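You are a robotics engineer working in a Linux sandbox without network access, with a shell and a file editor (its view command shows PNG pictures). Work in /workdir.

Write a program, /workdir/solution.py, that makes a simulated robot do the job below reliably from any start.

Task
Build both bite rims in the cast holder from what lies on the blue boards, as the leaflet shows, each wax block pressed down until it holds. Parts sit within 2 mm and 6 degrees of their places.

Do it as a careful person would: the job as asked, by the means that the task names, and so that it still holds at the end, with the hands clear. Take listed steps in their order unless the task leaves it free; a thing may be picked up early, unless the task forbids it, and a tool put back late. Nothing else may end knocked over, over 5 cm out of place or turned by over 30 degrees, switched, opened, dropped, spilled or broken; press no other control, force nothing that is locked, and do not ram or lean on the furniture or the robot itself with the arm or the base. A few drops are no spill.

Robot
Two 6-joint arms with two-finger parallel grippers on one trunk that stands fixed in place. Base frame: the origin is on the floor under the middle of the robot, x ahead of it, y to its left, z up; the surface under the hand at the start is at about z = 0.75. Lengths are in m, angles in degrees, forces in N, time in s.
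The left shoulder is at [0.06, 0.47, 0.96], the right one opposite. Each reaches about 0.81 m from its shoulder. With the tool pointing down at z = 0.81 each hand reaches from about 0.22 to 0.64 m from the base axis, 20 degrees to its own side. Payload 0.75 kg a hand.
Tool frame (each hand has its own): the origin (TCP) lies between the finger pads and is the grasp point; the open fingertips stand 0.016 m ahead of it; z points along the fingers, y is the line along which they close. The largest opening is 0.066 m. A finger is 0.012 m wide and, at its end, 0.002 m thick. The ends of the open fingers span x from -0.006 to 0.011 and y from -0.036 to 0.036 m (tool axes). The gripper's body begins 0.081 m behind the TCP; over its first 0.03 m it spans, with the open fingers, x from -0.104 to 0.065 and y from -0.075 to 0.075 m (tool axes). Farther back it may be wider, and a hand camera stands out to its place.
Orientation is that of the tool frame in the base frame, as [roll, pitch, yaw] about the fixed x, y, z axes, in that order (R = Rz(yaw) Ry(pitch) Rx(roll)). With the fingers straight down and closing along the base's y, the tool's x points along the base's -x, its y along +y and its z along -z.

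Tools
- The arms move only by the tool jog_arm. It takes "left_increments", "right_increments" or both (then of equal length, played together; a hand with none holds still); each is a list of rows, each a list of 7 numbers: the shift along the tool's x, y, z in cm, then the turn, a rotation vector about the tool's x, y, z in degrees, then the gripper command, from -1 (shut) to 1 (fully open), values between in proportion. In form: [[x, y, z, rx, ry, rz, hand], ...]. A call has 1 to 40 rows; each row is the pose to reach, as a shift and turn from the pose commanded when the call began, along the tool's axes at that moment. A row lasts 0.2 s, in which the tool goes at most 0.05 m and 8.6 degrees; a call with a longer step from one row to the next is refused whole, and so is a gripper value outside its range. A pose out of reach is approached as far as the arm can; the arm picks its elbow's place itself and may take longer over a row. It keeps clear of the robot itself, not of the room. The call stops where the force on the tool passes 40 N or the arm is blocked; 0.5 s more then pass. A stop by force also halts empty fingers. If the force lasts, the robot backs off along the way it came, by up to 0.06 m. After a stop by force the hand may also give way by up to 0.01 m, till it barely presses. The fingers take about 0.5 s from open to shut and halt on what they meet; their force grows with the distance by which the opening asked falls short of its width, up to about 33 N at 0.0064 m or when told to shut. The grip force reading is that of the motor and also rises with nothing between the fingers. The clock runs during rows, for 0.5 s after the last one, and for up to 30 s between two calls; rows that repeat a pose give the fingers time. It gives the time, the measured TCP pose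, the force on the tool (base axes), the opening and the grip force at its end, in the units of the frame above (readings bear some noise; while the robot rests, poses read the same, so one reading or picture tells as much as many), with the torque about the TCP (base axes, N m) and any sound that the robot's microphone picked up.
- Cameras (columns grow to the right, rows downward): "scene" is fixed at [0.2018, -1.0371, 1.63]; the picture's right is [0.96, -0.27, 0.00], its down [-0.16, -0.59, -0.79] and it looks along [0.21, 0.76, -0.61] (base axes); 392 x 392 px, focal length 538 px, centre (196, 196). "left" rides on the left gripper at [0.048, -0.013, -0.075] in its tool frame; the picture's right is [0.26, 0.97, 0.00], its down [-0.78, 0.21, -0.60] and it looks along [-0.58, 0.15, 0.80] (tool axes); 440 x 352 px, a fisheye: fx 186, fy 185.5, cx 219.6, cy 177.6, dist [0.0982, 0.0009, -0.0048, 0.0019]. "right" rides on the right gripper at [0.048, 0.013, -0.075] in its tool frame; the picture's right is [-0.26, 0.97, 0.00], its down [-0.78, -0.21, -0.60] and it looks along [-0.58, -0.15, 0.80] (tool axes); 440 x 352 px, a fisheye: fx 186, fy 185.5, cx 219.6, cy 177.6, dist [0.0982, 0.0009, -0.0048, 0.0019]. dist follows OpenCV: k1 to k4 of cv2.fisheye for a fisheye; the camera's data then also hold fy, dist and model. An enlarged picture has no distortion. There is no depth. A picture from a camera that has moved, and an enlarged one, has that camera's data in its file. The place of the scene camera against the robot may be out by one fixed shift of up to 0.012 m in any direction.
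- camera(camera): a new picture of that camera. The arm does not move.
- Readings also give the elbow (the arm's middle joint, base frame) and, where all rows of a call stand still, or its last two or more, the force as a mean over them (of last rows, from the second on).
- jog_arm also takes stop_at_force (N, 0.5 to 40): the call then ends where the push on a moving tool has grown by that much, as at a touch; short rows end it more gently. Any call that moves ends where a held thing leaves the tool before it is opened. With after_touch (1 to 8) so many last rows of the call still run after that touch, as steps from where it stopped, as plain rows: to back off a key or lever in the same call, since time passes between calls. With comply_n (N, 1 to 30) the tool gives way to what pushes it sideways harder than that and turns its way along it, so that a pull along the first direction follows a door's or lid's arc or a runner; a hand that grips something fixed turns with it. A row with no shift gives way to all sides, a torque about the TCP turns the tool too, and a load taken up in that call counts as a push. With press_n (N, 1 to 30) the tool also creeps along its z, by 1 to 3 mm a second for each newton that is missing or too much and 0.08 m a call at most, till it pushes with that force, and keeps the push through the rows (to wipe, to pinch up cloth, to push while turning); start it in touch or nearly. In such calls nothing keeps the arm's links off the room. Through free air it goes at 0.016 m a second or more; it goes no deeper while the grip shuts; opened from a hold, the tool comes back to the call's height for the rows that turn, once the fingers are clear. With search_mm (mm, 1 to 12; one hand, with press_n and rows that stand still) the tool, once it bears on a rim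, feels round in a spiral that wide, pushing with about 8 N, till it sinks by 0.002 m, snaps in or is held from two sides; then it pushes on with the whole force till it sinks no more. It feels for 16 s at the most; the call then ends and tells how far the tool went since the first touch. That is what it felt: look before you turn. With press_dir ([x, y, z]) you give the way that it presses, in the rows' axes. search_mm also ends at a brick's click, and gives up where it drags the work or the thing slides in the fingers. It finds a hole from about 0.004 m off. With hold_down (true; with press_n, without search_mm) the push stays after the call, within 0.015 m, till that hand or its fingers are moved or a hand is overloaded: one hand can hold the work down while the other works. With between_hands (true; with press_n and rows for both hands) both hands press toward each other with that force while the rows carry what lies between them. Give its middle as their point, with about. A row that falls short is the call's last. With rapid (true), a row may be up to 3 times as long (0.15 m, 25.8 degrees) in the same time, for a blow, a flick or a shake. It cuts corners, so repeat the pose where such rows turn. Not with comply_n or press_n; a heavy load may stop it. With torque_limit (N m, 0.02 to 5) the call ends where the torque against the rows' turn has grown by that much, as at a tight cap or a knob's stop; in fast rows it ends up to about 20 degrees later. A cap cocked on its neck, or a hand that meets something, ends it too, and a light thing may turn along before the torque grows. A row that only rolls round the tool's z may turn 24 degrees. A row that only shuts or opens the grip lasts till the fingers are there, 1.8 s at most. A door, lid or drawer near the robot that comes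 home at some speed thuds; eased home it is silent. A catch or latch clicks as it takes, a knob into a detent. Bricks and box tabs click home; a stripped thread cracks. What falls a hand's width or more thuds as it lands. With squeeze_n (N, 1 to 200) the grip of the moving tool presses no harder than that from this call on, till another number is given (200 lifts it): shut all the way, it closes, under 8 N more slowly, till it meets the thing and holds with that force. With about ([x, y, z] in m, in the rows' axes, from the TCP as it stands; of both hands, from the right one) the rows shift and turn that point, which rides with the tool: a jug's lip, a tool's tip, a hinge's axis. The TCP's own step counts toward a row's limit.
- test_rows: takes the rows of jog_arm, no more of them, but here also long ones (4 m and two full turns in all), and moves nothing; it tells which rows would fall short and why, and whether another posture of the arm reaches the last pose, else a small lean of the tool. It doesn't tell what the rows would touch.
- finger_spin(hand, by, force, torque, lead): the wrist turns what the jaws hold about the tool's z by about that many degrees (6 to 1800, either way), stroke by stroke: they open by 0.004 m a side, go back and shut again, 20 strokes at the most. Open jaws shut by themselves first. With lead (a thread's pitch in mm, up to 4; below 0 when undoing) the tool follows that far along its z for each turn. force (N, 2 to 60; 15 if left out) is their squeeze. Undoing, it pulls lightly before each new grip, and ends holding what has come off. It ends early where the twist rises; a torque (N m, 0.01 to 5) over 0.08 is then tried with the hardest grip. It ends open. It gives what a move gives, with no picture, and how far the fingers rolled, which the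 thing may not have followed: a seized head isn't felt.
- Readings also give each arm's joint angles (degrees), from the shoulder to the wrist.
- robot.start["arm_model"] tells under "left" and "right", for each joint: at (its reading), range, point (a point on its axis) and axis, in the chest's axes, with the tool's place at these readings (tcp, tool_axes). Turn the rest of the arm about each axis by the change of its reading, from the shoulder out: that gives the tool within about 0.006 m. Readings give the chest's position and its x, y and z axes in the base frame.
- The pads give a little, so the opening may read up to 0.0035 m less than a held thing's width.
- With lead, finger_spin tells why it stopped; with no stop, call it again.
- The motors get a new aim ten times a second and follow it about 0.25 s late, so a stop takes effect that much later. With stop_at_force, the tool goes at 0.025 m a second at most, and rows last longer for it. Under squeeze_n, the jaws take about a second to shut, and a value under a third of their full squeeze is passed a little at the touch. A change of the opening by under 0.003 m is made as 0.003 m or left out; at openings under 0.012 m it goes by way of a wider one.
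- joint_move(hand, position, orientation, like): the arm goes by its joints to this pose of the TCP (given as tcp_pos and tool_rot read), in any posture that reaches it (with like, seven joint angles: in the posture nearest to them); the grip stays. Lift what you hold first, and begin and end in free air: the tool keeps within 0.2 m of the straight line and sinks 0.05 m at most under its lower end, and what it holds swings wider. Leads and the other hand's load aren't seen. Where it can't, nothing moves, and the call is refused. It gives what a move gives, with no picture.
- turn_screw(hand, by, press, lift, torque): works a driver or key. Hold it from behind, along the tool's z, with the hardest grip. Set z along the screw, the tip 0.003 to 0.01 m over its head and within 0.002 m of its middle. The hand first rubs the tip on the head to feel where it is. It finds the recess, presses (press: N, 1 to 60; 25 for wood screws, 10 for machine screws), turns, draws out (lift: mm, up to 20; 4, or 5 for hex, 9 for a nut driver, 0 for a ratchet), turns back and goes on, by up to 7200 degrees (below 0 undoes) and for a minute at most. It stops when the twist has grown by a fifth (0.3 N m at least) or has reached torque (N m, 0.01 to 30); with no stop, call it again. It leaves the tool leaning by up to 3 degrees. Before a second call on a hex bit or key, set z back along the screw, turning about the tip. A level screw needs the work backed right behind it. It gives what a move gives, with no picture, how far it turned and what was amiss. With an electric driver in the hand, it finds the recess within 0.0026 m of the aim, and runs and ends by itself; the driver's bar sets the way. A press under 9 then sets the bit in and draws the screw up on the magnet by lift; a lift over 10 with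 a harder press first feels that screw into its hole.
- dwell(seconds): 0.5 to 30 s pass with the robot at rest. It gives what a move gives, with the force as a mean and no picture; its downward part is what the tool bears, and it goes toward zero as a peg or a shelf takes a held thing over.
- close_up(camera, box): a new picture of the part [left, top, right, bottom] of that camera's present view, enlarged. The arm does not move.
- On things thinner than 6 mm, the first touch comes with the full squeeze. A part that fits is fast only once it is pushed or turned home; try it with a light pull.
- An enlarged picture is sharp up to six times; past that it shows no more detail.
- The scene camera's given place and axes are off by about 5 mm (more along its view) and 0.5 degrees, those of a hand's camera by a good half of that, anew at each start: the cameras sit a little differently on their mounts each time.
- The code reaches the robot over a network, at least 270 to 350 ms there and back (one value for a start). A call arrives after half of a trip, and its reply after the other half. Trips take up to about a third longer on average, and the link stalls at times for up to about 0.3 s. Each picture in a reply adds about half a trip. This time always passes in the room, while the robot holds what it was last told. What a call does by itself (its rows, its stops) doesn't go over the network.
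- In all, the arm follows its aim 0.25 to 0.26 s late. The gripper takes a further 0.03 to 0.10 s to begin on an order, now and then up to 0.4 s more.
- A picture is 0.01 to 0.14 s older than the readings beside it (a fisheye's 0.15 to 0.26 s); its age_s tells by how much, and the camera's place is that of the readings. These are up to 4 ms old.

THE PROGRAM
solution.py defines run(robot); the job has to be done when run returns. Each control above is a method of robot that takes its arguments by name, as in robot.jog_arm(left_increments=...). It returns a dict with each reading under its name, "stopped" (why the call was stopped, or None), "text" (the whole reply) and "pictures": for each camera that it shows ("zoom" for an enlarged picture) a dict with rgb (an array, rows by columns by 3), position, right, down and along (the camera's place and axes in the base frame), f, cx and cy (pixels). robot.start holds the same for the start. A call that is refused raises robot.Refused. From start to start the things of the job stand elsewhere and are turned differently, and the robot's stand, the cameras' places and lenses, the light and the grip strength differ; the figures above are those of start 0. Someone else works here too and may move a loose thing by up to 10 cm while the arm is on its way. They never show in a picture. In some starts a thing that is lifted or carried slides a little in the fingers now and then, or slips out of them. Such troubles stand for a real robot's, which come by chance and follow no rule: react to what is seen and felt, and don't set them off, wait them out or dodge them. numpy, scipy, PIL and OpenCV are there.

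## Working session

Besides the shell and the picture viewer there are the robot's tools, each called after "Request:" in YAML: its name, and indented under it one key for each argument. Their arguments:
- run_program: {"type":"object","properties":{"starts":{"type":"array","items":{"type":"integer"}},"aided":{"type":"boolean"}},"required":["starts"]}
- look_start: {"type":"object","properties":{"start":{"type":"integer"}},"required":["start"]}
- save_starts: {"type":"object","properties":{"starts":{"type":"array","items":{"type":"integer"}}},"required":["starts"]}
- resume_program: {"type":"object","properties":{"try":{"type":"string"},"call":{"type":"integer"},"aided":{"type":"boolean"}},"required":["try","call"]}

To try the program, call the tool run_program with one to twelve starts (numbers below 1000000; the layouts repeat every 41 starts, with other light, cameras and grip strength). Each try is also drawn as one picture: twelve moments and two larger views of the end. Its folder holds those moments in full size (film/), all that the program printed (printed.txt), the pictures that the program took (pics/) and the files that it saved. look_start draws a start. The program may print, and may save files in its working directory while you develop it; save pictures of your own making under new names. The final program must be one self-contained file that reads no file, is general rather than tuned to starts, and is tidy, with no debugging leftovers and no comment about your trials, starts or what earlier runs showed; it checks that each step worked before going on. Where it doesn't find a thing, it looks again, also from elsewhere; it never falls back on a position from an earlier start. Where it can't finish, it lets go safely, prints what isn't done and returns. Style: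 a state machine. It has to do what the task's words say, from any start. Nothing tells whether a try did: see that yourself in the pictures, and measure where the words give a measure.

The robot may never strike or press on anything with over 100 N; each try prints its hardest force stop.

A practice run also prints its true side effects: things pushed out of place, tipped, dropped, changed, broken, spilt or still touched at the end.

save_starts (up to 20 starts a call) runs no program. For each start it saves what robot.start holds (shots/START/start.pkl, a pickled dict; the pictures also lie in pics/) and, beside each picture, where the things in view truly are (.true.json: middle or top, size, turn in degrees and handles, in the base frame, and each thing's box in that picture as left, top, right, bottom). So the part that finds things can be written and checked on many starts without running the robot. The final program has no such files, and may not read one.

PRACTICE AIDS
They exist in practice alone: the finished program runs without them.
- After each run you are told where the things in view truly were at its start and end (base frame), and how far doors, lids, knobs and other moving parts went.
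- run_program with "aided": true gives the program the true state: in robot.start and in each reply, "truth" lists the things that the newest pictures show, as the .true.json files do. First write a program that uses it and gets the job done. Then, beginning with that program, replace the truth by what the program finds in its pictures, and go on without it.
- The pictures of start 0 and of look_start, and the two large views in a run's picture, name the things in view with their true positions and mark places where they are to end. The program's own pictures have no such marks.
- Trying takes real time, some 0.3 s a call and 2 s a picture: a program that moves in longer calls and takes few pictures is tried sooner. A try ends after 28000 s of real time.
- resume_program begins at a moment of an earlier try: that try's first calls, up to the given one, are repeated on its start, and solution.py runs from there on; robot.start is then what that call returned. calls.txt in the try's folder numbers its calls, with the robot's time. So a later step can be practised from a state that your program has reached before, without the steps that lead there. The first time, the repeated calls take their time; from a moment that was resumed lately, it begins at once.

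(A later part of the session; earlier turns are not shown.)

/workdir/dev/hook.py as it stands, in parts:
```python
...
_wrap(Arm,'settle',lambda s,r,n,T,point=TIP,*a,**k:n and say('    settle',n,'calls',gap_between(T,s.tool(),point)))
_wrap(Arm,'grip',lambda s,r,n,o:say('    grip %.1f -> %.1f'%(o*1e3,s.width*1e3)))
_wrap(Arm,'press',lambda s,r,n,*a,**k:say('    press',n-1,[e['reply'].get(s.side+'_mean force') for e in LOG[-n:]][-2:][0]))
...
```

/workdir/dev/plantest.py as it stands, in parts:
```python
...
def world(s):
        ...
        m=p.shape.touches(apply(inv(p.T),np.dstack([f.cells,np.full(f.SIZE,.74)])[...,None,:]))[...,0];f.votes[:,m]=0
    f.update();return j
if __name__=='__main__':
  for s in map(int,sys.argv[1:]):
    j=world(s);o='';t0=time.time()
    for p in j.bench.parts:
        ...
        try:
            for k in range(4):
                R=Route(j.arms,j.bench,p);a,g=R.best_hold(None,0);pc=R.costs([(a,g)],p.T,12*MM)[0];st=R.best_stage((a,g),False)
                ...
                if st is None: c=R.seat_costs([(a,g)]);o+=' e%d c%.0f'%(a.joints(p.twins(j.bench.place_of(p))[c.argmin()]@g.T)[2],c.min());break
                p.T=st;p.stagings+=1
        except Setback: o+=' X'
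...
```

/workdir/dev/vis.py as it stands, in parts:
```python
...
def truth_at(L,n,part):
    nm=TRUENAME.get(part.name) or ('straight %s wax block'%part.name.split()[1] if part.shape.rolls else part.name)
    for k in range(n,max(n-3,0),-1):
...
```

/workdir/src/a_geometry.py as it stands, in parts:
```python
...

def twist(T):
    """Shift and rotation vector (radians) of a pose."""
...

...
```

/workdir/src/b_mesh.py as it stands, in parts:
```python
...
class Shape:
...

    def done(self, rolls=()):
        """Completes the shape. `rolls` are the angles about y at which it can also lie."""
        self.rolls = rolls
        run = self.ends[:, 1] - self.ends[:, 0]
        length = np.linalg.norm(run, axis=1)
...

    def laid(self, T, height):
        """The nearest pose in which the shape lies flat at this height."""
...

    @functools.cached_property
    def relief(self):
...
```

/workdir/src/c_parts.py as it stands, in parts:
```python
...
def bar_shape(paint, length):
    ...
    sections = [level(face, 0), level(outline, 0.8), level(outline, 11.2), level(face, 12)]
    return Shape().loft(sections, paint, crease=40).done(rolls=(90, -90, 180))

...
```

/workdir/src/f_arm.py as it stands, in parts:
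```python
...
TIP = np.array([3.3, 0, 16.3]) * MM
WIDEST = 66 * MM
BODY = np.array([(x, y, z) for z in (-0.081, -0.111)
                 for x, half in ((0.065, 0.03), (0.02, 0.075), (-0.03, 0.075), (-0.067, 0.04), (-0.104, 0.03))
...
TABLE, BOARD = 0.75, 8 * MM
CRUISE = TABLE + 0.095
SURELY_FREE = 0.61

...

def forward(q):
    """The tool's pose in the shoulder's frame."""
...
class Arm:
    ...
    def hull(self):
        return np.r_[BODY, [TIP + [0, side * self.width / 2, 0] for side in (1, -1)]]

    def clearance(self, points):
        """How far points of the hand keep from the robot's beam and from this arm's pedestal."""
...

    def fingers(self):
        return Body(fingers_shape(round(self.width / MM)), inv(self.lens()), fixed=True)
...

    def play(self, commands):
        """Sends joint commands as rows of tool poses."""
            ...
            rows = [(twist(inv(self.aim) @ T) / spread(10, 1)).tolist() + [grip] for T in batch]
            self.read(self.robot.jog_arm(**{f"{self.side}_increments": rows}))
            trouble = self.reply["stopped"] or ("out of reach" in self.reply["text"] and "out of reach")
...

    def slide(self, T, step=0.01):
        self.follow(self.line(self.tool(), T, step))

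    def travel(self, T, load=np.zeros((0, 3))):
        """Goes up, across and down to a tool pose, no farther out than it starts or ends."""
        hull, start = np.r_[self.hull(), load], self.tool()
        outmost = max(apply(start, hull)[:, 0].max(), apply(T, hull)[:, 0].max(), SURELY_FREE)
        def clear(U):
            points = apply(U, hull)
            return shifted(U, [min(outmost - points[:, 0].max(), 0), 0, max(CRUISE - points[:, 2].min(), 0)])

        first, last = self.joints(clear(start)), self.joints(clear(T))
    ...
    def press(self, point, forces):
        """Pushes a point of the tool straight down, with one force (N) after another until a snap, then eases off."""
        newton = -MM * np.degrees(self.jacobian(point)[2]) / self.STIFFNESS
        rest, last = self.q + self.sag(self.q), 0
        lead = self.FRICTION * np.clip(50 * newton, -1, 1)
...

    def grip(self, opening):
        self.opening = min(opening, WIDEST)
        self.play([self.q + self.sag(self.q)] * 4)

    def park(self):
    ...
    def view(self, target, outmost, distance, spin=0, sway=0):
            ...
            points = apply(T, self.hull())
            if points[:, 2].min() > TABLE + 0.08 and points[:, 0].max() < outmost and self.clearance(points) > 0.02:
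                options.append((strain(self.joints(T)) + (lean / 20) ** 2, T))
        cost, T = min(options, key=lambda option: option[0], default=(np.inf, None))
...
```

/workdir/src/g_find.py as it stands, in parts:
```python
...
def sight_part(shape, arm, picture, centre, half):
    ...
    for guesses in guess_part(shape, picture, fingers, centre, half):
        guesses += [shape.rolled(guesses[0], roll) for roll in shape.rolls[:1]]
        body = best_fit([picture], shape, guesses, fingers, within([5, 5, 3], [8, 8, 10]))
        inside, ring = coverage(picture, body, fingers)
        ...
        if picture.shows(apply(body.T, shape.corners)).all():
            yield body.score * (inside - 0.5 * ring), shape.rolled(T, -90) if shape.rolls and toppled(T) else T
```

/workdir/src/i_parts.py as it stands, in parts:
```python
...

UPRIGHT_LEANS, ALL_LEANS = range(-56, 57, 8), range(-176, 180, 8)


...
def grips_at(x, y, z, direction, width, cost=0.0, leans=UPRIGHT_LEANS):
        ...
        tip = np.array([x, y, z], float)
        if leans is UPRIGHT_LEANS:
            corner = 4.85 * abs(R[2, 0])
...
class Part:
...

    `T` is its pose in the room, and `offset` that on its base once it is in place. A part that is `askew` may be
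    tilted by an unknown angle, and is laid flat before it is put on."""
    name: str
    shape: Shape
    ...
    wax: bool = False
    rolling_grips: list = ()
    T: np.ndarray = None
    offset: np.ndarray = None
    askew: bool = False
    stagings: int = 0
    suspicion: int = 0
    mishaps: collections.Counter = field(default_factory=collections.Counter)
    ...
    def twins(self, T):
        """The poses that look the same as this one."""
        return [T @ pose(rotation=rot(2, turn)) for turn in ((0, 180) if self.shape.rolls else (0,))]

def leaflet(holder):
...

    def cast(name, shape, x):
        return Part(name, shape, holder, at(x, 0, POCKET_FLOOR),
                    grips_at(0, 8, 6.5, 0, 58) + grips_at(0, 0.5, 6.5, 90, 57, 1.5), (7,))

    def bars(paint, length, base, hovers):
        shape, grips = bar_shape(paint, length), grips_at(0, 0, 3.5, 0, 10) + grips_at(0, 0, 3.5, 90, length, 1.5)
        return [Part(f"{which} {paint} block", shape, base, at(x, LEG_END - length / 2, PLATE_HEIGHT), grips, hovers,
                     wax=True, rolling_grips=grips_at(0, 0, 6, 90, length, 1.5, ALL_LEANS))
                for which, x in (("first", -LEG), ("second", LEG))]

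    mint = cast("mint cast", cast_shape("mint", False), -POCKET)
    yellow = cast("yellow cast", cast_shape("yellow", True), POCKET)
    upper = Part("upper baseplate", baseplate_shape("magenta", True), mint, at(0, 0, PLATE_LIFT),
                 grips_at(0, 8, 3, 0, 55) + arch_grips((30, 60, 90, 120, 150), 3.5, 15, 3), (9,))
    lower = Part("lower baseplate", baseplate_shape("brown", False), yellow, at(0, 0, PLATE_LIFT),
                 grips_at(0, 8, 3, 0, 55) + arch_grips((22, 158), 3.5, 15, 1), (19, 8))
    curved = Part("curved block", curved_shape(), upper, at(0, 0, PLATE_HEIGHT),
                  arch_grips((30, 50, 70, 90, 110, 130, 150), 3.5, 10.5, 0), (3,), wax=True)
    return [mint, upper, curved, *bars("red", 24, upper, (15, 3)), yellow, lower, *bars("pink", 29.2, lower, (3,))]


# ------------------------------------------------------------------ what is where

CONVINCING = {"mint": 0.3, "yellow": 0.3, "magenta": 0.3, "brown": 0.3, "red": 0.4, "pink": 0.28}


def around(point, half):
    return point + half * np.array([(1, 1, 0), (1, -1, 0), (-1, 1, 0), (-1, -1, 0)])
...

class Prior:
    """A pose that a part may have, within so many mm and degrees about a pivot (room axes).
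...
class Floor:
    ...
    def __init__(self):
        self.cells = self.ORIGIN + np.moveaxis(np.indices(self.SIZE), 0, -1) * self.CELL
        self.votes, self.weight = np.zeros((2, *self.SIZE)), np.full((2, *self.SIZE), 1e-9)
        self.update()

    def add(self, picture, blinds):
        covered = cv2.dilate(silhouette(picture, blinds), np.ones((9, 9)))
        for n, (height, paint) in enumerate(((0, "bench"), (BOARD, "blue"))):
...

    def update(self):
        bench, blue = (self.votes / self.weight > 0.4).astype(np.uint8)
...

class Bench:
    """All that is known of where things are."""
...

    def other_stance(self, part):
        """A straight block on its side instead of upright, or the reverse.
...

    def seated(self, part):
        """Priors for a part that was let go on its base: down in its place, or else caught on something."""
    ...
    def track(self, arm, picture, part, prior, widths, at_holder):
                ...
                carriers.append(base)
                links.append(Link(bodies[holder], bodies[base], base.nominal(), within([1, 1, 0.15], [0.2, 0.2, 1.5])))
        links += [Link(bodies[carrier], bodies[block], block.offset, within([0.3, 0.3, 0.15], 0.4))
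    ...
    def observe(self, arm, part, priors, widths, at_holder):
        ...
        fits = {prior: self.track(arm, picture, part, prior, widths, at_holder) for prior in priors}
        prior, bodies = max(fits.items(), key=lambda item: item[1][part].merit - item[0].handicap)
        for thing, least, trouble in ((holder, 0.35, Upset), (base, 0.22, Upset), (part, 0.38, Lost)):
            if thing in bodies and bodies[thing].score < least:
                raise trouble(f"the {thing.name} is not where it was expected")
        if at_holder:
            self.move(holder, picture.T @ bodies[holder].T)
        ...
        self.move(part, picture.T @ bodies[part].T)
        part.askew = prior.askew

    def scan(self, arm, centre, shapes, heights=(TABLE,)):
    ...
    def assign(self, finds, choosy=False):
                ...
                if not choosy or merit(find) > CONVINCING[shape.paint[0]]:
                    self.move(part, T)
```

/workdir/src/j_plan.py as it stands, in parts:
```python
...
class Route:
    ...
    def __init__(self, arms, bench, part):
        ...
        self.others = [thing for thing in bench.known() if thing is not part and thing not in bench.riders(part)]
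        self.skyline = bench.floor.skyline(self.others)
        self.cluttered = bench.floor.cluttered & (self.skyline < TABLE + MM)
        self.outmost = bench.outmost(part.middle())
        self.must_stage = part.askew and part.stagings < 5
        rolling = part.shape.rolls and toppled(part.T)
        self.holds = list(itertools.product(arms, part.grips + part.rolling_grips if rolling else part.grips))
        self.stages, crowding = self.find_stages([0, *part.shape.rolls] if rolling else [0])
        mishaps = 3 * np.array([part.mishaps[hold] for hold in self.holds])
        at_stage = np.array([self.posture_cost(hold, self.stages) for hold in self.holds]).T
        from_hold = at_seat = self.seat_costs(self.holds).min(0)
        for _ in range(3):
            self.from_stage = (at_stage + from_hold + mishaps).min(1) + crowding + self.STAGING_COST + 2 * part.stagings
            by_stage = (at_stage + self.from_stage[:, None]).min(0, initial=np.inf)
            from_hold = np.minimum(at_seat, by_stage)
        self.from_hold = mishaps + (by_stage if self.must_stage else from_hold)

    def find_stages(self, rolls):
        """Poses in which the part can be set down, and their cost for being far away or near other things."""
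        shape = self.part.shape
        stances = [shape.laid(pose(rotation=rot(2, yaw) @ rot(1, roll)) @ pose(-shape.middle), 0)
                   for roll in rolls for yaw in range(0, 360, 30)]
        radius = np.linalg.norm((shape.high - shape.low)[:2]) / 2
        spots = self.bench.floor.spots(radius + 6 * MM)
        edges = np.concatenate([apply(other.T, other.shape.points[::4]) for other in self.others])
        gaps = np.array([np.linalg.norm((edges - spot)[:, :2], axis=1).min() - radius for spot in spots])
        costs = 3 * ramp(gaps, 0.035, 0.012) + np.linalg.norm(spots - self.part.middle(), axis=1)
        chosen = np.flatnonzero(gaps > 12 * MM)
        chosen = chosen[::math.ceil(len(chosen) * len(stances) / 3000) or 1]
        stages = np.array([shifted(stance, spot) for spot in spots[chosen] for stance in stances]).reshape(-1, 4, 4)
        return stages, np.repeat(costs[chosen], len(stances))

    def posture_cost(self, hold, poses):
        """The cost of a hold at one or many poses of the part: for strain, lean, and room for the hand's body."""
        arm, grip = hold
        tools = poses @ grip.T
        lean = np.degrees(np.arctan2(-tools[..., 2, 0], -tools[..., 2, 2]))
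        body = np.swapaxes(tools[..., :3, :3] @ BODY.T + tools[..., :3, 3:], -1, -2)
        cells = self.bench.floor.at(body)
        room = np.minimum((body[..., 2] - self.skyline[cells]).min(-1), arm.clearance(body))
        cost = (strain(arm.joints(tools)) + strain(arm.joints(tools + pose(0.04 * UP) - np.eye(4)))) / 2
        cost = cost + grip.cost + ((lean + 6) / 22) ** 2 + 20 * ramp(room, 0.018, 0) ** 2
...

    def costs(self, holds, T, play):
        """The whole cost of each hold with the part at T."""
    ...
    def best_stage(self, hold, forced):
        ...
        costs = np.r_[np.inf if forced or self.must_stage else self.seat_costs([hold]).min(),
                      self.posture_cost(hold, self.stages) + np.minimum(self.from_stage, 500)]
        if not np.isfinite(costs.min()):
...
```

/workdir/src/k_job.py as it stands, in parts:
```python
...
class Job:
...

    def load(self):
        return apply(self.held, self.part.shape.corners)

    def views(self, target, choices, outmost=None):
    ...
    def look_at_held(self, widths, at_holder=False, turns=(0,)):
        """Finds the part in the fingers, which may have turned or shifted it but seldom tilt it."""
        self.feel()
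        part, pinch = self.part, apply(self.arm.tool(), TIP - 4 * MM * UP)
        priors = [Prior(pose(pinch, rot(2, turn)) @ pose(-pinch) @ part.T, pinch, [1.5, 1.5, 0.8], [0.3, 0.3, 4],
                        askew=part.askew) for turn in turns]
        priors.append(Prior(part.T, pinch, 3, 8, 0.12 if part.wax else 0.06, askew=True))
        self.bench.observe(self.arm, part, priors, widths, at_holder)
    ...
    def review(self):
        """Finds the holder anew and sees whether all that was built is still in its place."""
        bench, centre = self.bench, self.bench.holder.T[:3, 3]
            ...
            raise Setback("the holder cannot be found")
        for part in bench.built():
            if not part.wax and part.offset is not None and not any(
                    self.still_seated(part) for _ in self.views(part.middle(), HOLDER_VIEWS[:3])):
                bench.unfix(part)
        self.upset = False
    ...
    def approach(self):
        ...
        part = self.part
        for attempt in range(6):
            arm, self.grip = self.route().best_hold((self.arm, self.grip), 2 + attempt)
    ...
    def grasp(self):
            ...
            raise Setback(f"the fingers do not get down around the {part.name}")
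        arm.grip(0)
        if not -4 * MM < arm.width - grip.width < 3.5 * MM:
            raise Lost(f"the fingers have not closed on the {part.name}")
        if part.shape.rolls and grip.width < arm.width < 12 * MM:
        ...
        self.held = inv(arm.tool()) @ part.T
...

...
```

```bash
cd /workdir; cp -r src dev/src_v3; cat > dev/ed.py <<'EOF'
def sub(f,*pairs):
    p='/workdir/src/'+f;s=open(p).read()
    for old,new in zip(pairs[::2],pairs[1::2]):
        assert s.count(old)==1,(f,s.count(old),old)
        s=s.replace(old,new)
    open(p,'w').write(s)
def between(f,start,end,new):
    p='/workdir/src/'+f;s=open(p).read();assert s.count(start)==1,(f,start);i=s.index(start);j=s.index(end,i) if end else len(s)
    open(p,'w').write(s[:i]+new+s[j:])
EOF
cd dev; python - <<'EOF'
from ed import *
sub('b_mesh.py','''    def done(self, rolls=()):
        """Completes the shape. `rolls` are the angles about y at which it can also lie."""
        self.rolls = rolls
''','''    def done(self, straight=False):
        """Completes the shape. A straight one looks the same from both ends, and easily rolls on its side."""
        self.straight = straight
''')
between('b_mesh.py','    def laid(self','    @functools.cached_property','''    def stood(self, R, spot):
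        """The pose with this rotation in which the shape touches the ground with its middle over a spot."""
        return pose(spot - ((self.corners - self.middle) @ R[2]).min() * UP, R) @ pose(-self.middle)

    def laid(self, T, height):
        """The nearest pose in which the shape lies flat at this height."""
        axis = abs(T[2, :3]).argmax()
        top = T[:3, axis] * np.sign(T[2, axis])
        righting = untwist(np.r_[0, 0, 0, unit(np.cross(top, UP)) * math.acos(min(top[2], 1))])
        return self.stood((righting @ T)[:3, :3], np.r_[apply(T, self.middle)[:2], height])

''')
sub('c_parts.py','done(rolls=(90, -90, 180))','done(straight=True)')
sub('g_find.py','''        guesses += [shape.rolled(guesses[0], roll) for roll in shape.rolls[:1]]
''','''        if shape.straight:
            guesses.append(shape.rolled(guesses[0], 90))
''','if shape.rolls and toppled(T)','if shape.straight and toppled(T)')

# ---- arm
between('f_arm.py','    def clearance(self','    def fingers(self','''    def clearance(self, tools, opening):
        """How far the hand keeps from the robot's beam and from this arm's pedestal, at one or many tool poses."""
        balls = np.array([(*point, 0.013) for point in BODY] + [
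            (0, side * (opening / 2 + out), z, radius)
            for side in (1, -1) for out, z, radius in ((0.002, 0, 0.03), (0.012, -0.03, 0.037))])
        x, y, z = np.moveaxis(apply_all(tools, balls[:, :3]) - self.shoulder[:3, 3], -1, 0)
        blocks = (x - 0.105, z + 0.137), (np.hypot(x, y) - 0.091, z + 0.07)
        distances = [np.hypot(np.maximum(out, 0), np.maximum(up, 0)) for out, up in blocks]
        return (np.minimum(*distances) - balls[:, 3]).min(-1)

    def give(self, point):
        """How far the joints give way (degrees), and a point of the tool (mm), when it presses down with one newton."""
        rise = self.jacobian(point)[2]
        joints = MM * np.degrees(rise) / self.STIFFNESS
        return joints, rise @ joints

''')
sub('a_geometry.py','''def twist(T):''','''def apply_all(poses, points):
    return np.swapaxes(poses[..., :3, :3] @ np.transpose(points) + poses[..., :3, 3:], -1, -2)


def twist(T):''')
sub('f_arm.py','''        return np.r_[BODY, [TIP + [0, side * self.width / 2, 0] for side in (1, -1)]]
''','''        return np.r_[BODY, fingertips(self.width)]
''','''def forward(q):''','''def fingertips(opening):
    return np.array([TIP + [0, side * opening / 2, 0] for side in (1, -1)])


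def forward(q):''',
'''    def play(self, commands):''','''    def play(self, commands, **options):''',
'''self.robot.jog_arm(**{f"{self.side}_increments": rows}))''','''self.robot.jog_arm(**{f"{self.side}_increments": rows}, **options))''',
'''    def slide(self, T, step=0.01):
        self.follow(self.line(self.tool(), T, step))

    def travel(self, T, load=np.zeros((0, 3))):
        """Goes up, across and down to a tool pose, no farther out than it starts or ends."""
''','''    def slide(self, T):
        """Goes straight to a tool pose; downward the more slowly, the stiffer the arm is there."""
        sinking = T[2, 3] < self.tool()[2, 3]
        self.follow(self.line(self.tool(), T, min(12 * self.give(TIP)[1], 10) * MM if sinking else 10 * MM))

    def travel(self, T, load=np.zeros((0, 3)), headroom=lambda points: CRUISE):
        """Goes up, across and down to a tool pose, no farther out than it starts or ends."""
''','''            return shifted(U, [min(outmost - points[:, 0].max(), 0), 0, max(CRUISE - points[:, 2].min(), 0)])
''','''            lift = (headroom(points) - points[:, 2]).max()
            return shifted(U, [min(outmost - points[:, 0].max(), 0), 0, max(lift, 0)])
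''','''        newton = -MM * np.degrees(self.jacobian(point)[2]) / self.STIFFNESS
''','''        newton = -self.give(point)[0]
''','''    def grip(self, opening):
        self.opening = min(opening, WIDEST)
        self.play([self.q + self.sag(self.q)] * 4)
''','''    def grip(self, opening, squeeze=FULL_SQUEEZE):
        self.opening = min(opening, WIDEST)
        self.play([self.q + self.sag(self.q)] * (4 if squeeze == FULL_SQUEEZE else 7), squeeze_n=squeeze)
''','''WIDEST = 66 * MM
''','''WIDEST, FULL_SQUEEZE = 66 * MM, 200
''','''            if points[:, 2].min() > TABLE + 0.08 and points[:, 0].max() < outmost and self.clearance(points) > 0.02:
''','''            if points[:, 2].min() > TABLE + 0.08 and points[:, 0].max() < outmost and self.clearance(T, WIDEST) > 0.015:
''','CRUISE = TABLE + 0.095\n','CRUISE, CARRY = TABLE + 0.095, TABLE + 0.065\n')

# ---- parts
sub('i_parts.py','UPRIGHT_LEANS, ALL_LEANS = range(-56, 57, 8), range(-176, 180, 8)\n','''SLIGHT_LEANS, UPRIGHT_LEANS, ALL_LEANS = range(-24, 25, 12), range(-56, 57, 8), range(-176, 180, 8)
ROLLED, OVERTURNED = [rot(1, 90), rot(1, -90), rot(1, 180)], [rot(0, -75), rot(0, 180)]
''','        if leans is UPRIGHT_LEANS:','        if leans is not ALL_LEANS:',
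'''    `T` is its pose in the room, and `offset` that on its base once it is in place. A part that is `askew` may be
    tilted by an unknown angle, and is laid flat before it is put on."""
''','''    `T` is its pose in the room, and `offset` that on its base once it is in place. Wax that is `askew` may be tilted
    by an unknown angle, and is laid flat before it is put on. A toppled part is righted with the `rolling_grips`."""
''','''    rolling_grips: list = ()
''','''    rolling_grips: list = ()
    squeeze: float = FULL_SQUEEZE
''','''    askew: bool = False
    stagings''','''    askew: bool = False
    fell: bool = False
    stagings''','(0, 180) if self.shape.rolls else','(0, 180) if self.shape.straight else')
between('i_parts.py','    def cast(name, shape, x):','    return [mint, upper','''    def cast(name, shape, x):
        grips = grips_at(0, 8, 6.5, 0, 58) + grips_at(0, 0.5, 6.5, 90, 57, 1.5)
        return Part(name, shape, holder, at(x, 0, POCKET_FLOOR), grips, (7,),
                    rolling_grips=grips_at(0, 8, 6.5, 0, 58, 1, ALL_LEANS))

    def baseplate(name, shape, base, pinches, hovers):
        grips = grips_at(0, 8, 3, 0, 55) + arch_grips(pinches, 3.3, 15.5, 3)
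        return Part(name, shape, base, at(0, 0, PLATE_LIFT), grips, hovers,
                    rolling_grips=grips_at(0, 6, 3.5, 0, 55.5, 1, ALL_LEANS), squeeze=12)

    def bars(paint, length, base, hovers):
        shape, grips = bar_shape(paint, length), grips_at(0, 0, 3.5, 0, 10) + grips_at(0, 0, 3.5, 90, length, 1.5)
        for y, z, cost in ((-7, 3.5, 3), (7, 3.5, 3), (0, 8.8, 7)):
            grips += grips_at(0, y, z, 0, 10, cost, SLIGHT_LEANS)
        grips += grips_at(0, 0, 8.8, 90, length, 8, SLIGHT_LEANS)
        return [Part(f"{which} {paint} block", shape, base, at(x, LEG_END - length / 2, PLATE_HEIGHT), grips, hovers,
                     wax=True, rolling_grips=grips_at(0, 0, 6, 90, length, 1.5, ALL_LEANS))
                for which, x in (("first", -LEG), ("second", LEG))]

    mint = cast("mint cast", cast_shape("mint", False), -POCKET)
    yellow = cast("yellow cast", cast_shape("yellow", True), POCKET)
    upper = baseplate("upper baseplate", baseplate_shape("magenta", True), mint, (30, 60, 90, 120, 150), (9,))
    lower = baseplate("lower baseplate", baseplate_shape("brown", False), yellow, (22, 158), (19, 8))
    curved = Part("curved block", curved_shape(), upper, at(0, 0, PLATE_HEIGHT),
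                  arch_grips((30, 50, 70, 90, 110, 130, 150), 3.5, 10.5, 0), (3,),
                  wax=True, rolling_grips=grips_at(0, -6, 6, 0, 48.3, 3, ALL_LEANS))
''')
sub('i_parts.py','''        self.votes, self.weight = np.zeros((2, *self.SIZE)), np.full((2, *self.SIZE), 1e-9)
''','''        self.votes, self.weight = np.zeros((2, *self.SIZE)), np.full((2, *self.SIZE), 1e-9)
        self.accounted = np.zeros(self.SIZE, np.uint8)
''','covered = cv2.dilate(silhouette(picture, blinds), np.ones((9, 9)))','covered = widened(silhouette(picture, blinds), 4)',
'''class Prior:''','''def widened(image, cells):
    return cv2.dilate(image, np.ones((2 * cells + 1,) * 2))


class Prior:''')
between('i_parts.py','    def update(self):','class Bench:','''    def account_for(self, thing):
        """Counts the ground that a known thing hides as bare."""
        self.accounted |= widened(self.footprints([thing]), 7)
        self.update()

    def update(self):
        bench, blue = (self.votes / self.weight > 0.4).astype(np.uint8)
        blue, boards = cv2.morphologyEx(blue, cv2.MORPH_OPEN, np.ones((9, 9))), np.zeros_like(blue)
        for patch in cv2.findContours(blue, cv2.RETR_EXTERNAL, cv2.CHAIN_APPROX_SIMPLE)[0]:
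            if cv2.contourArea(patch) * self.CELL ** 2 > 0.008:
                cv2.fillConvexPoly(boards, cv2.boxPoints(cv2.minAreaRect(patch)).round().astype(np.int32), 1)
        front = boards.any(1).argmax()
        bench, blue = (bench | self.accounted) & ~boards, (blue | self.accounted) & boards
        bulky = 1 - cv2.morphologyEx(bench | boards, cv2.MORPH_CLOSE, np.ones((33, 33)))
        bulky[:front + 60], bench[:front] = 0, 0
        self.heights = TABLE + BOARD * boards
        self.room, self.from_boards = self.depth(bench) + self.depth(blue), self.depth(1 - boards)
        self.from_clutter = self.depth(1 - bulky)

    def depth(self, mask):
        """How far each cell lies inside a mask."""
        return self.CELL * cv2.distanceTransform(mask, cv2.DIST_L2, 5)

    def at(self, points):
        cell = np.clip(np.round((points[..., :2] - self.ORIGIN) / self.CELL).astype(int), 0, np.array(self.SIZE) - 1)
        return cell[..., 0], cell[..., 1]

    def under(self, point):
        """The height at which a thing rests that has its weight over this point."""
        return self.heights[self.at(around(point, 2 * MM))].max()

    def headroom(self, points):
        """How low a loaded hand may pass over these points."""
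        return np.interp(self.from_clutter[self.at(points)], [0.07, 0.12], [CRUISE, CARRY])

    def footprints(self, things):
        mask = np.zeros(self.SIZE, np.uint8)
        for thing in things:
            cv2.fillConvexPoly(mask, cv2.convexHull(np.c_[self.at(thing.corners())[::-1]].astype(np.int32)), 1)
        return mask

    def skyline(self, things):
        """The heights of the bench with these things on it, and a margin around each."""
        tops = [self.footprints([thing]) * thing.corners()[:, 2].max() for thing in things]
        return widened(np.max([self.heights, *tops], axis=0), 6)

    def spots(self):
        """Bare places on and near the boards."""
        chosen = np.zeros(self.SIZE, bool)
        chosen[::5, ::5] = True
        chosen &= (self.room > 8 * MM) & (self.from_boards < 0.14) & (self.from_clutter > 0.04)
        return np.c_[self.cells[chosen], self.heights[chosen]]


''')
between('i_parts.py','    def other_stance(self, part):','    def seated(self','''    def other_stances(self, part):
        """How else a part may lie: one stood on end may have fallen flat, and one that was dropped may be upside down.

        A straight block may be on its side instead of upright, or the reverse. Its top and bottom look alike;
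        on its side it is taken to have rolled off a board."""
        def likelihood(T):
            return round(T[2, 2]) + self.floor.from_boards[self.floor.at(part.middle() + 0.015 * T[:3, 2])]

        shape, heel = part.shape, pose([0, part.shape.high[1], 0])
        if shape.straight:
            return [max((shape.rolled(part.T, roll) for roll in (90, -90)), key=likelihood)]
        if abs(part.T[2, 2]) < 0.5:
            return [levelled(part.T @ heel, self.floor.under(part.middle())) @ inv(heel)]
        return [shape.rolled(part.T, 180)] if part.fell and not part.wax else []

    def lying(self, part, any_stance=True):
        """Priors for a loose part about where it was: flat on the bench or board, or else tilted."""
        on_edge, priors = np.ptp(self.floor.heights[self.floor.at(part.corners())]) > 0, []
        for n, T in enumerate([part.T] + (self.other_stances(part) if any_stance else [])):
            middle = apply(T, part.shape.middle)
            flat = part.shape.laid(T, self.floor.under(middle))
            priors += [Prior(flat, middle, [4, 4, 1.3], [0.4, 0.4, 6], 0.02 * n, on_edge),
                       Prior(T, middle, 4, [12, 12, 6], 0.02 * n + (0.06 if on_edge else 0.14), True)]
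        return priors

''')
sub('i_parts.py','''bodies[base], base.nominal(), within([1, 1, 0.15], [0.2, 0.2, 1.5])))''','''bodies[base], inv(holder.T) @ base.T,
                                  within([0.7, 0.7, 0.15], [0.2, 0.2, 1.2])))''',
'''        prior, bodies = max(fits.items(), key=lambda item: item[1][part].merit - item[0].handicap)
        for thing, least, trouble in ((holder, 0.35, Upset), (base, 0.22, Upset), (part, 0.38, Lost)):
            if thing in bodies and bodies[thing].score < least:
                raise trouble(f"the {thing.name} is not where it was expected")
''','''        most = max(bodies[part].seen for bodies in fits.values()) + MM
        prior = max(fits, key=lambda p: fits[p][part].merit - p.handicap - ramp(fits[p][part].seen / most, 0.5, 0))
        bodies = fits[prior]
        for thing, least in ((holder, 0.35), (base, 0.22)):
            if thing in bodies and bodies[thing].seen > 0.025 and bodies[thing].score < least:
                raise Upset(f"the {thing.name} is not where it was expected")
        if bodies[part].score < 0.38:
            raise Lost(f"the {part.name} is not where it was expected")
''','''        part.askew = prior.askew
''','''        part.askew = part.wax and prior.askew
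''','''                    self.move(part, T)
''','''                    self.move(part, T)
                    self.floor.account_for(part)
''')

# ---- planning
between('j_plan.py','        self.skyline = bench.floor','    def costs(self','''        self.skyline = bench.floor.skyline(self.others)
        self.cluttered = (bench.floor.from_clutter < 0.045) & (self.skyline < TABLE + MM)
        self.grounds = np.dstack([bench.floor.heights, widened(bench.floor.heights, 2)])
        self.outmost = bench.outmost(part.middle())
        self.must_stage = part.askew and part.stagings < 5
        grips, stances = part.grips, [np.eye(3)]
        if toppled(part.T):
            grips, stances = grips + part.rolling_grips, stances + (ROLLED if part.shape.straight else OVERTURNED)
        self.holds = list(itertools.product(arms, grips))
        self.stages, crowding = self.find_stages(stances)
        mishaps = 3 * np.array([part.mishaps[hold] for hold in self.holds])
        at_stage = np.array([self.stage_costs(hold) for hold in self.holds]).T
        from_hold = at_seat = self.seat_costs(self.holds).min(0)
        for _ in range(4):
            self.from_stage = (at_stage + from_hold + mishaps).min(1) + crowding + self.STAGING_COST + 2 * part.stagings
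            by_stage = (at_stage + self.from_stage[:, None]).min(0, initial=np.inf)
            from_hold = np.minimum(at_seat, by_stage)
        self.from_hold = mishaps + (by_stage if self.must_stage else from_hold)

    def find_stages(self, stances):
        """Poses in which the part can be set down, the best of each district, and their cost for lack of room."""
        floor, shape, stages, costs = self.bench.floor, self.part.shape, [], []
        spots, gaps = floor.spots(), floor.depth(1 - floor.footprints(self.others))
        districts = spots[:, :2] // (0.04 * math.sqrt(len(stances))) @ [1000, 1]
        for stance, yaw in itertools.product(stances, range(0, 360, 30)):
            T = shape.stood(rot(2, yaw) @ stance, np.zeros(3))
            cells = floor.at(spots[:, None] + apply(T, shape.points[::len(shape.points) // 80]))
            room, gap = floor.room[cells].min(1), gaps[cells].min(1)
            cost = 3 * ramp(gap, 0.03, 0.008) + 3 * ramp(room, 0.014, 0.005)
            cost = cost + np.linalg.norm(spots - self.part.middle(), axis=1)
            order = np.argsort(cost)
            order = order[((room > 5 * MM) & (gap > 6 * MM))[order]]
            best = order[np.unique(districts[order], return_index=True)[1]]
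            stages += [shifted(T, spot) for spot in spots[best]]
            costs += list(cost[best])
        return np.reshape(stages, (-1, 4, 4)), np.array(costs)

    def posture_cost(self, hold, poses):
        """The cost of a hold at one or many poses of the part: for strain, lean, and room for the hand's body."""
        arm, grip = hold
        tools = poses @ grip.T
        lean = np.degrees(np.arctan2(-tools[..., 2, 0], -tools[..., 2, 2]))
        body = apply_all(tools, BODY)
        cells = self.bench.floor.at(body)
        room, clearance = (body[..., 2] - self.skyline[cells]).min(-1), arm.clearance(tools, grip.width + 14 * MM)
        cost = (strain(arm.joints(tools)) + strain(arm.joints(tools + pose(0.04 * UP) - np.eye(4)))) / 2
        cost = cost + grip.cost + ((lean + 6) / 22) ** 2
        cost = cost + 20 * ramp(room, 0.018, 0) ** 2 + 60 * ramp(clearance, 0.014, -0.01) ** 2
        cost = cost + 8 * (self.cluttered[cells] & (body[..., 2] < CRUISE)).any(-1)
        cost = cost + 40 * ramp(body[..., 0].max(-1), self.outmost - 0.01, self.outmost + 0.02)
        possible = (arm.sign * tools[..., 1, 3] > -0.25) & (room > 0) & (clearance > -0.015) & (abs(lean) < 65)
        return np.where(possible, cost, np.inf)

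    def stage_costs(self, hold):
        """The cost of a hold at each stage."""
        tips = apply_all(self.stages @ hold[1].T, fingertips(hold[1].width + 8 * MM))
        cramped = (tips[..., 2] < self.skyline[self.bench.floor.at(tips)]).any(-1)
        return self.posture_cost(hold, self.stages) + 5 * cramped

    def finger_cost(self, grip, T, play):
        """The cost of how near the fingers, opened by `play`, come to the bench and to other things."""
        points = apply(T @ grip.T, finger_points(round(min(grip.width + play, WIDEST) / MM)))
        underside = apply(T, self.part.shape.corners)[:, 2].min()
        ground = min((TABLE, TABLE + BOARD), key=lambda level: abs(level - underside))
        above = (points[:, 2:] - self.grounds[self.bench.floor.at(points)]).min(0)
        return ramp(above + np.clip(ground - underside, -4 * MM, 4 * MM), 1.2 * MM, -2.5 * MM) @ [25, 10] + sum(
            other.shape.touches(apply(inv(other.T), points)) @ [25, 2, 0.5]
            for other in self.others if np.linalg.norm((other.T - T)[:3, 3]) < 0.17)

''')
sub('j_plan.py','self.posture_cost(hold, self.stages) + np.minimum','self.stage_costs(hold) + np.minimum')

# ---- job
sub('k_job.py','''    def load(self):
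        return apply(self.held, self.part.shape.corners)
''','''    def carry_over(self, T, height):
        """Carries the held part to a height (mm) above a pose."""
        load = apply(self.held, self.part.shape.corners)
        self.arm.travel(shifted(T @ inv(self.held), height * MM * UP), load, self.bench.floor.headroom)
''','''        self.arm.travel(shifted(self.bench.place_of(part) @ inv(self.held), 0.04 * UP), self.load())
''','''        self.carry_over(self.bench.place_of(part), 40)
''','''        self.arm.travel(shifted(stage @ inv(self.held), 0.015 * UP), self.load())
''','''        self.carry_over(stage, 15)
''','''but seldom tilt it."""''','''but seldom tilt it far."""''',
'''        priors = [Prior(pose(pinch, rot(2, turn)) @ pose(-pinch) @ part.T, pinch, [1.5, 1.5, 0.8], [0.3, 0.3, 4],
''','''        tilt = 0.8 if part.shape.straight else 2.5
        priors = [Prior(pose(pinch, rot(2, turn)) @ pose(-pinch) @ part.T, pinch, [1.5, 1.5, 0.9], [tilt, tilt, 4],
''','0.12 if part.wax else 0.06','0.12 if part.shape.straight else 0.05',
'''        for part in bench.built():
            if not part.wax and part.offset is not None and not any(
                    self.still_seated(part) for _ in self.views(part.middle(), HOLDER_VIEWS[:3])):
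''','''        for part in [part for part in bench.built() if not part.wax and all(top.wax for top in bench.riders(part))]:
            if not any(self.still_seated(part) for _ in self.views(part.middle(), HOLDER_VIEWS)):
''','''"""Finds the holder anew and sees whether all that was built is still in its place."""''','''"""Finds the holder anew and sees whether what was built in each pocket is still in its place."""''',
'''        arm.grip(0)
''','''        arm.grip(0, part.squeeze)
''','''        if part.shape.rolls and grip.width < arm.width < 12 * MM:
            part.T = self.bench.other_stance(part)
''','''        if part.shape.straight and grip.width < arm.width < 12 * MM:
            part.T, = self.bench.other_stances(part)
''','''        """Lays the part flat on a free spot, to take it again from there."""''','''        """Sets the part down on a free spot, to take it again from there."""''',
'''        """Presses the block until it snaps on. A straight one that will not may be upside down."""''','''        """Presses the block until it snaps on. One that will not may be upside down."""''',
'''        if part.shape.rolls and part.suspicion > 1:''','''        if part.suspicion > 1:''',
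'''        if not holding:
            self.held = None
''','''        if not holding:
            if self.held is not None:
                part.fell, part.suspicion = True, 1
            self.held = None
''')
EOF
sed -i 's/shape\.rolls/shape.straight/g' hook.py plantest.py vis.py; sed -i 's/lambda s,r,n,o:say/lambda s,r,n,o,*a:say/' hook.py
python - <<'EOF'
s=open('/workdir/dev/plantest.py').read()
s=s.replace("    f.update();return j","    f.update()\n    if os.path.exists(f'/workdir/runs/017_start{s}/floor.pkl'): f.votes=pickle.load(open(f'/workdir/runs/017_start{s}/floor.pkl','rb')).astype(float)\n    for p in(j.bench.holder,*j.bench.parts): f.account_for(p)\n    return j")
s=s.replace("        o+=' |'\n","        o+=' |'\n        if os.environ.get('FLIP'): p.T=p.shape.rolled(p.T,180)\n").replace("range(4):","range(6):").replace("p.T=st;p.stagings+=1","p.T=st;p.stagings+=1;o+='>%d'%tilt_of(st) if tilt_of(st)>1 else ''\n                if 60<tilt_of(st)<80: p.T=j.bench.other_stances(p)[0] if 'plate' in p.name else p.shape.laid(p.T,j.bench.floor.under(p.middle()))")
open('/workdir/dev/plantest.py','w').write(s)
EOF
python lint.py | grep -v "unused local"; export OMP_NUM_THREADS=1; (python plantest.py 0 1 2 3 4 5 6 7 8 9 > /tmp/p1.txt 2>&1 & python plantest.py 10 11 12 13 14 15 16 17 18 19 > /tmp/p2.txt 2>&1; wait); cat /tmp/p1.txt /tmp/p2.txt
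```

```text
unused globals {'run'}
unused methods/attrs set()
long lines [] lines 1795
0  | l58:-8 l58:-32 e47 c5 | l55:-32 e47 c4 | r10:24 e73 c3 | l10:-8 r10:-16 e74 c0 | r10:-16 e82 c0 | r58:-8 e61 c0 | r55:-8 e61 c0 | r29:-24(10) e82 c4 | r10:-8 e65 c0 17s
1  | l58:-8 r58:-32 e57 c16 | l55:-8 r55:24 e38 c9 | l10:-8 l10:-40 e47 c6 | l10:0 r10:24(5) e42 c12 | r10:-32 e62 c4 | r58:24 e52 c5 | r55:-8 r55:24 e52 c4 | r10:24 e52 c4 | l10:-16 e41 c5 18s
2  | l58:-8 e97 c0 | l55:-8 e97 c0 | l10:-8 e87 c0 | l10:0 e98 c0 | l10:-8 e91 c0 | l58:-8 e61 c0 | l55:-24 e50 c3 | r29:14(10)>90 l29:50(8) e111 c8 | r10:-32 e55 c3 22s
3  | l58:0 l58:-40 e50 c6 | l55:0 l55:-40 e50 c5 | r10:-32 e63 c3 | l10:-8 l10:-32 e47 c5 | r10:40(4) e50 c9 | r58:16 e55 c3 | r55:-16 e56 c1 | r10:-24 e57 c1 | r10:-16 e61 c0 13s
4  | l58:-16 r58:-16 e60 c0 | l55:-8 r55:-16 e59 c0 | l10:-8 r10:-8 e61 c0 | l10:-8 r10:-16 e64 c0 | r10:-16 e49 c2 | r58:-8 r57:-32 e53 c5 | r55:-8 r15:32(9) e44 c54 | r29:-32 e56 c5 | r29:-32 e39 c11 22s
5  | l58:-8 l58:-40 e51 c6 | l55:-8 l55:-40 e51 c5 | l10:-8 l10:-40 e57 c6 | l10:-40(7) e46 c6 | r10:24 l10:-32 e51 c3 | r58:16 l58:-24 e58 c1 | r55:-8 l55:-24 e58 c1 | r10:-8 l10:-24 e54 c2 | r29:8 l10:-24 e64 c1 19s
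6  | l58:0 r58:-32 e49 c16 | l55:-8 r55:-32 e49 c16 | l10:0 r10:-40(6) e52 c6 | l10:-8 r10:-32 e46 c17 | l10:-8 r10:24 e40 c9 | r58:24 e54 c4 | r55:-32 e68 c3 | r10:24 e52 c4 | r10:-24 e61 c4 18s
7  | l58:-8 e94 c0 | l15:0 e93 c5 | l10:-24 e76 c3 | l10:0 e100 c0 | l24:-24(11) l10:-8 e88 c0 | l58:-8 e64 c0 | r55:-8 l55:-8 e64 c0 | r10:0 l10:-8 e72 c0 | l10:-8 e55 c1 17s
8  | l58:-16 e61 c0 | l55:-16 e60 c0 | l10:0 e56 c1 | l10:-8 e60 c0 | l10:-16 e50 c2 | r57:-32(12) r58:-24 e61 c1 | r55:-8 r55:-24 e61 c1 | r10:24 e51 c4 | r10:-16 e54 c1 10s
9  | l58:-8 l57:-24 e44 c10 | l15:-32(6) e45 c12 | l10:-32 e53 c3 | r10:-40(5) e42 c20 | l10:-12 r10:-40(4) e53 c16 | r58:-8 l58:-8 e49 c2 | r55:-32 e52 c6 | l10:-16 e42 c5 | r10:-8 l10:-8 e58 c0 13s
10  | l58:-24 e55 c2 | l55:-24 e55 c2 | r10:-24 e53 c3 | l10:-16 e53 c1 | l10:-32 e52 c4 | r57:32(13) e67 c7 | r55:-16 e58 c1 | r10:-24 e60 c1 | r29:-34(6) r10:-16 e62 c0 17s
11  | l58:-8 e57 c0 | l55:-8 e57 c0 | l10:0 e56 c1 | l10:-8 e60 c0 | l10:32 e72 c5 | r58:-16 l58:-32 e51 c3 | l55:-32 e51 c3 | r10:-8 l10:-24 e49 c3 | r10:-32 e48 c4 11s
12  | l58:-8 e44 c4 | l55:-16 e55 c1 | l10:-16 e64 c0 | l10:-16 e60 c0 | l10:-24 e55 c2 | r57:-24 e45 c7 | r55:-32 e54 c3 | r10:-32 e44 c6 | r10:-24 e51 c2 13s
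13  | l58:-8 e94 c0 | l55:-8 e94 c0 | l10:0 e95 c1 | l10:-8 e88 c0 | l10:-8 e97 c0 | r58:-8 l58:-8 e102 c0 | r55:-8 l55:-8 e113 c0 | l10:-16 e92 c0 | r10:8 l10:-8 e116 c0 11s
14  | l58:-8 l57:-32 e53 c8 | l15:32(6) e53 c11 | l10:-32 e49 c4 | l10:-8 r10:56(11) e52 c25 | r10:-40(4) e44 c8 | r58:-8 l58:-16 e46 c3 | r55:8 l55:-16 e46 c3 | r10:-32 e39 c12 | r10:-16 l10:-16 e56 c1 18s
15  | l58:-8 l58:-24 e54 c2 | r55:-8 l55:-24 e54 c2 | l10:-16 e47 c3 | l10:-24 e58 c2 | l10:-32 e54 c3 | r58:0 r58:-40 e47 c6 | r55:8 r55:-40 e47 c6 | r10:12 l10:-40 e43 c8 | r10:-32 e46 c5 15s
16  | l58:-8 e61 c0 | l55:0 e54 c1 | l10:0 e58 c0 | l10:-8 e66 c0 | l10:-16 e57 c1 | r58:-16 e64 c0 | r55:16 e61 c2 | r10:-16 e56 c1 | r10:-16 e67 c0 9s
17  | l57:-16 e54 c3 | l55:-16 e51 c2 | l10:-16 e61 c0 | l10:-24 e50 c3 | l10:-16 e56 c1 | r58:-16 e60 c0 | r55:-16 e60 c0 | r10:-32(12) e73 c2 | l10:-8 e73 c0 10s
18  | l58:16 e60 c2 | l55:16 e60 c2 | l10:-24 e67 c3 | l10:16 e58 c2 | l10:16 e56 c2 | r58:-8 e74 c0 | r55:-8 e74 c0 | r10:-8 e67 c0 | r10:-8 e80 c0 11s
19  | r58:32 e54 c6 | l55:-16 r55:32 e54 c5 | l10:-16 l10:-32 e58 c5 | l24:0 r10:32 e52 c6 | l10:0 r10:32 e49 c7 | r58:-40 e59 c17 | r55:-8 r55:-32 e47 c9 | r10:40(6) e58 c7 | r10:40(4) e53 c7 17s
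```

```bash
cd /workdir; ls; ls dev runs 2>/dev/null | head -80; wc -l src/*; cat dev/build.sh
```

```text
__pycache__
dev
pics
runs
shots
solution.py
src
start0
view
dev:
aims.py
bars.py
body.npz
body.py
body2.npz
body2.py
body3.py
body4.py
build.sh
built.py
cal.pkl
calls.py
camerr.py
camerr2.py
col.pkl
colour0.py
data.py
ed.py
exp2.py
exp3.py
exp4.py
exp5.py
exp6.py
exp7.py
exp8.py
exp9.py
fake.py
find.pkl
fine.pkl
fitfingers.py
fitholder.py
fitj.py
fitmodel.py
floors.py
fm.pkl
four.py
holderviews.pkl
hook.py
hv.pkl
hyp.py
hyp2.py
hyp3.py
kin0.py
lab.pkl
label.py
lib0.py
lint.py
look.py
models_p.py
mont.py
params.json
plantest.py
plot.py
reach.py
shapefit.py
shapeopt.py
shapeopt2.py
slips.py
src_v2
src_v3
t.py
t2.py
tile.py
tilts.py
truth.py
vis.py

runs:
002_start1
003_start2
004_start2
005_start2
006_start16
006_start8
007_start0
007_start1
007_start3
008_start12
008_start14
   11 src/0_head.py
   86 src/a_geometry.py
  107 src/b_mesh.py
  104 src/c_parts.py
   63 src/d_picture.py
  145 src/e_fit.py
  279 src/f_arm.py
  112 src/g_find.py
   52 src/h_calibrate.py
  381 src/i_parts.py
  114 src/j_plan.py
  341 src/k_job.py
 1795 total
#!/bin/sh
cd /workdir; cat src/*.py $@ > solution.py; python -m py_compile solution.py
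```

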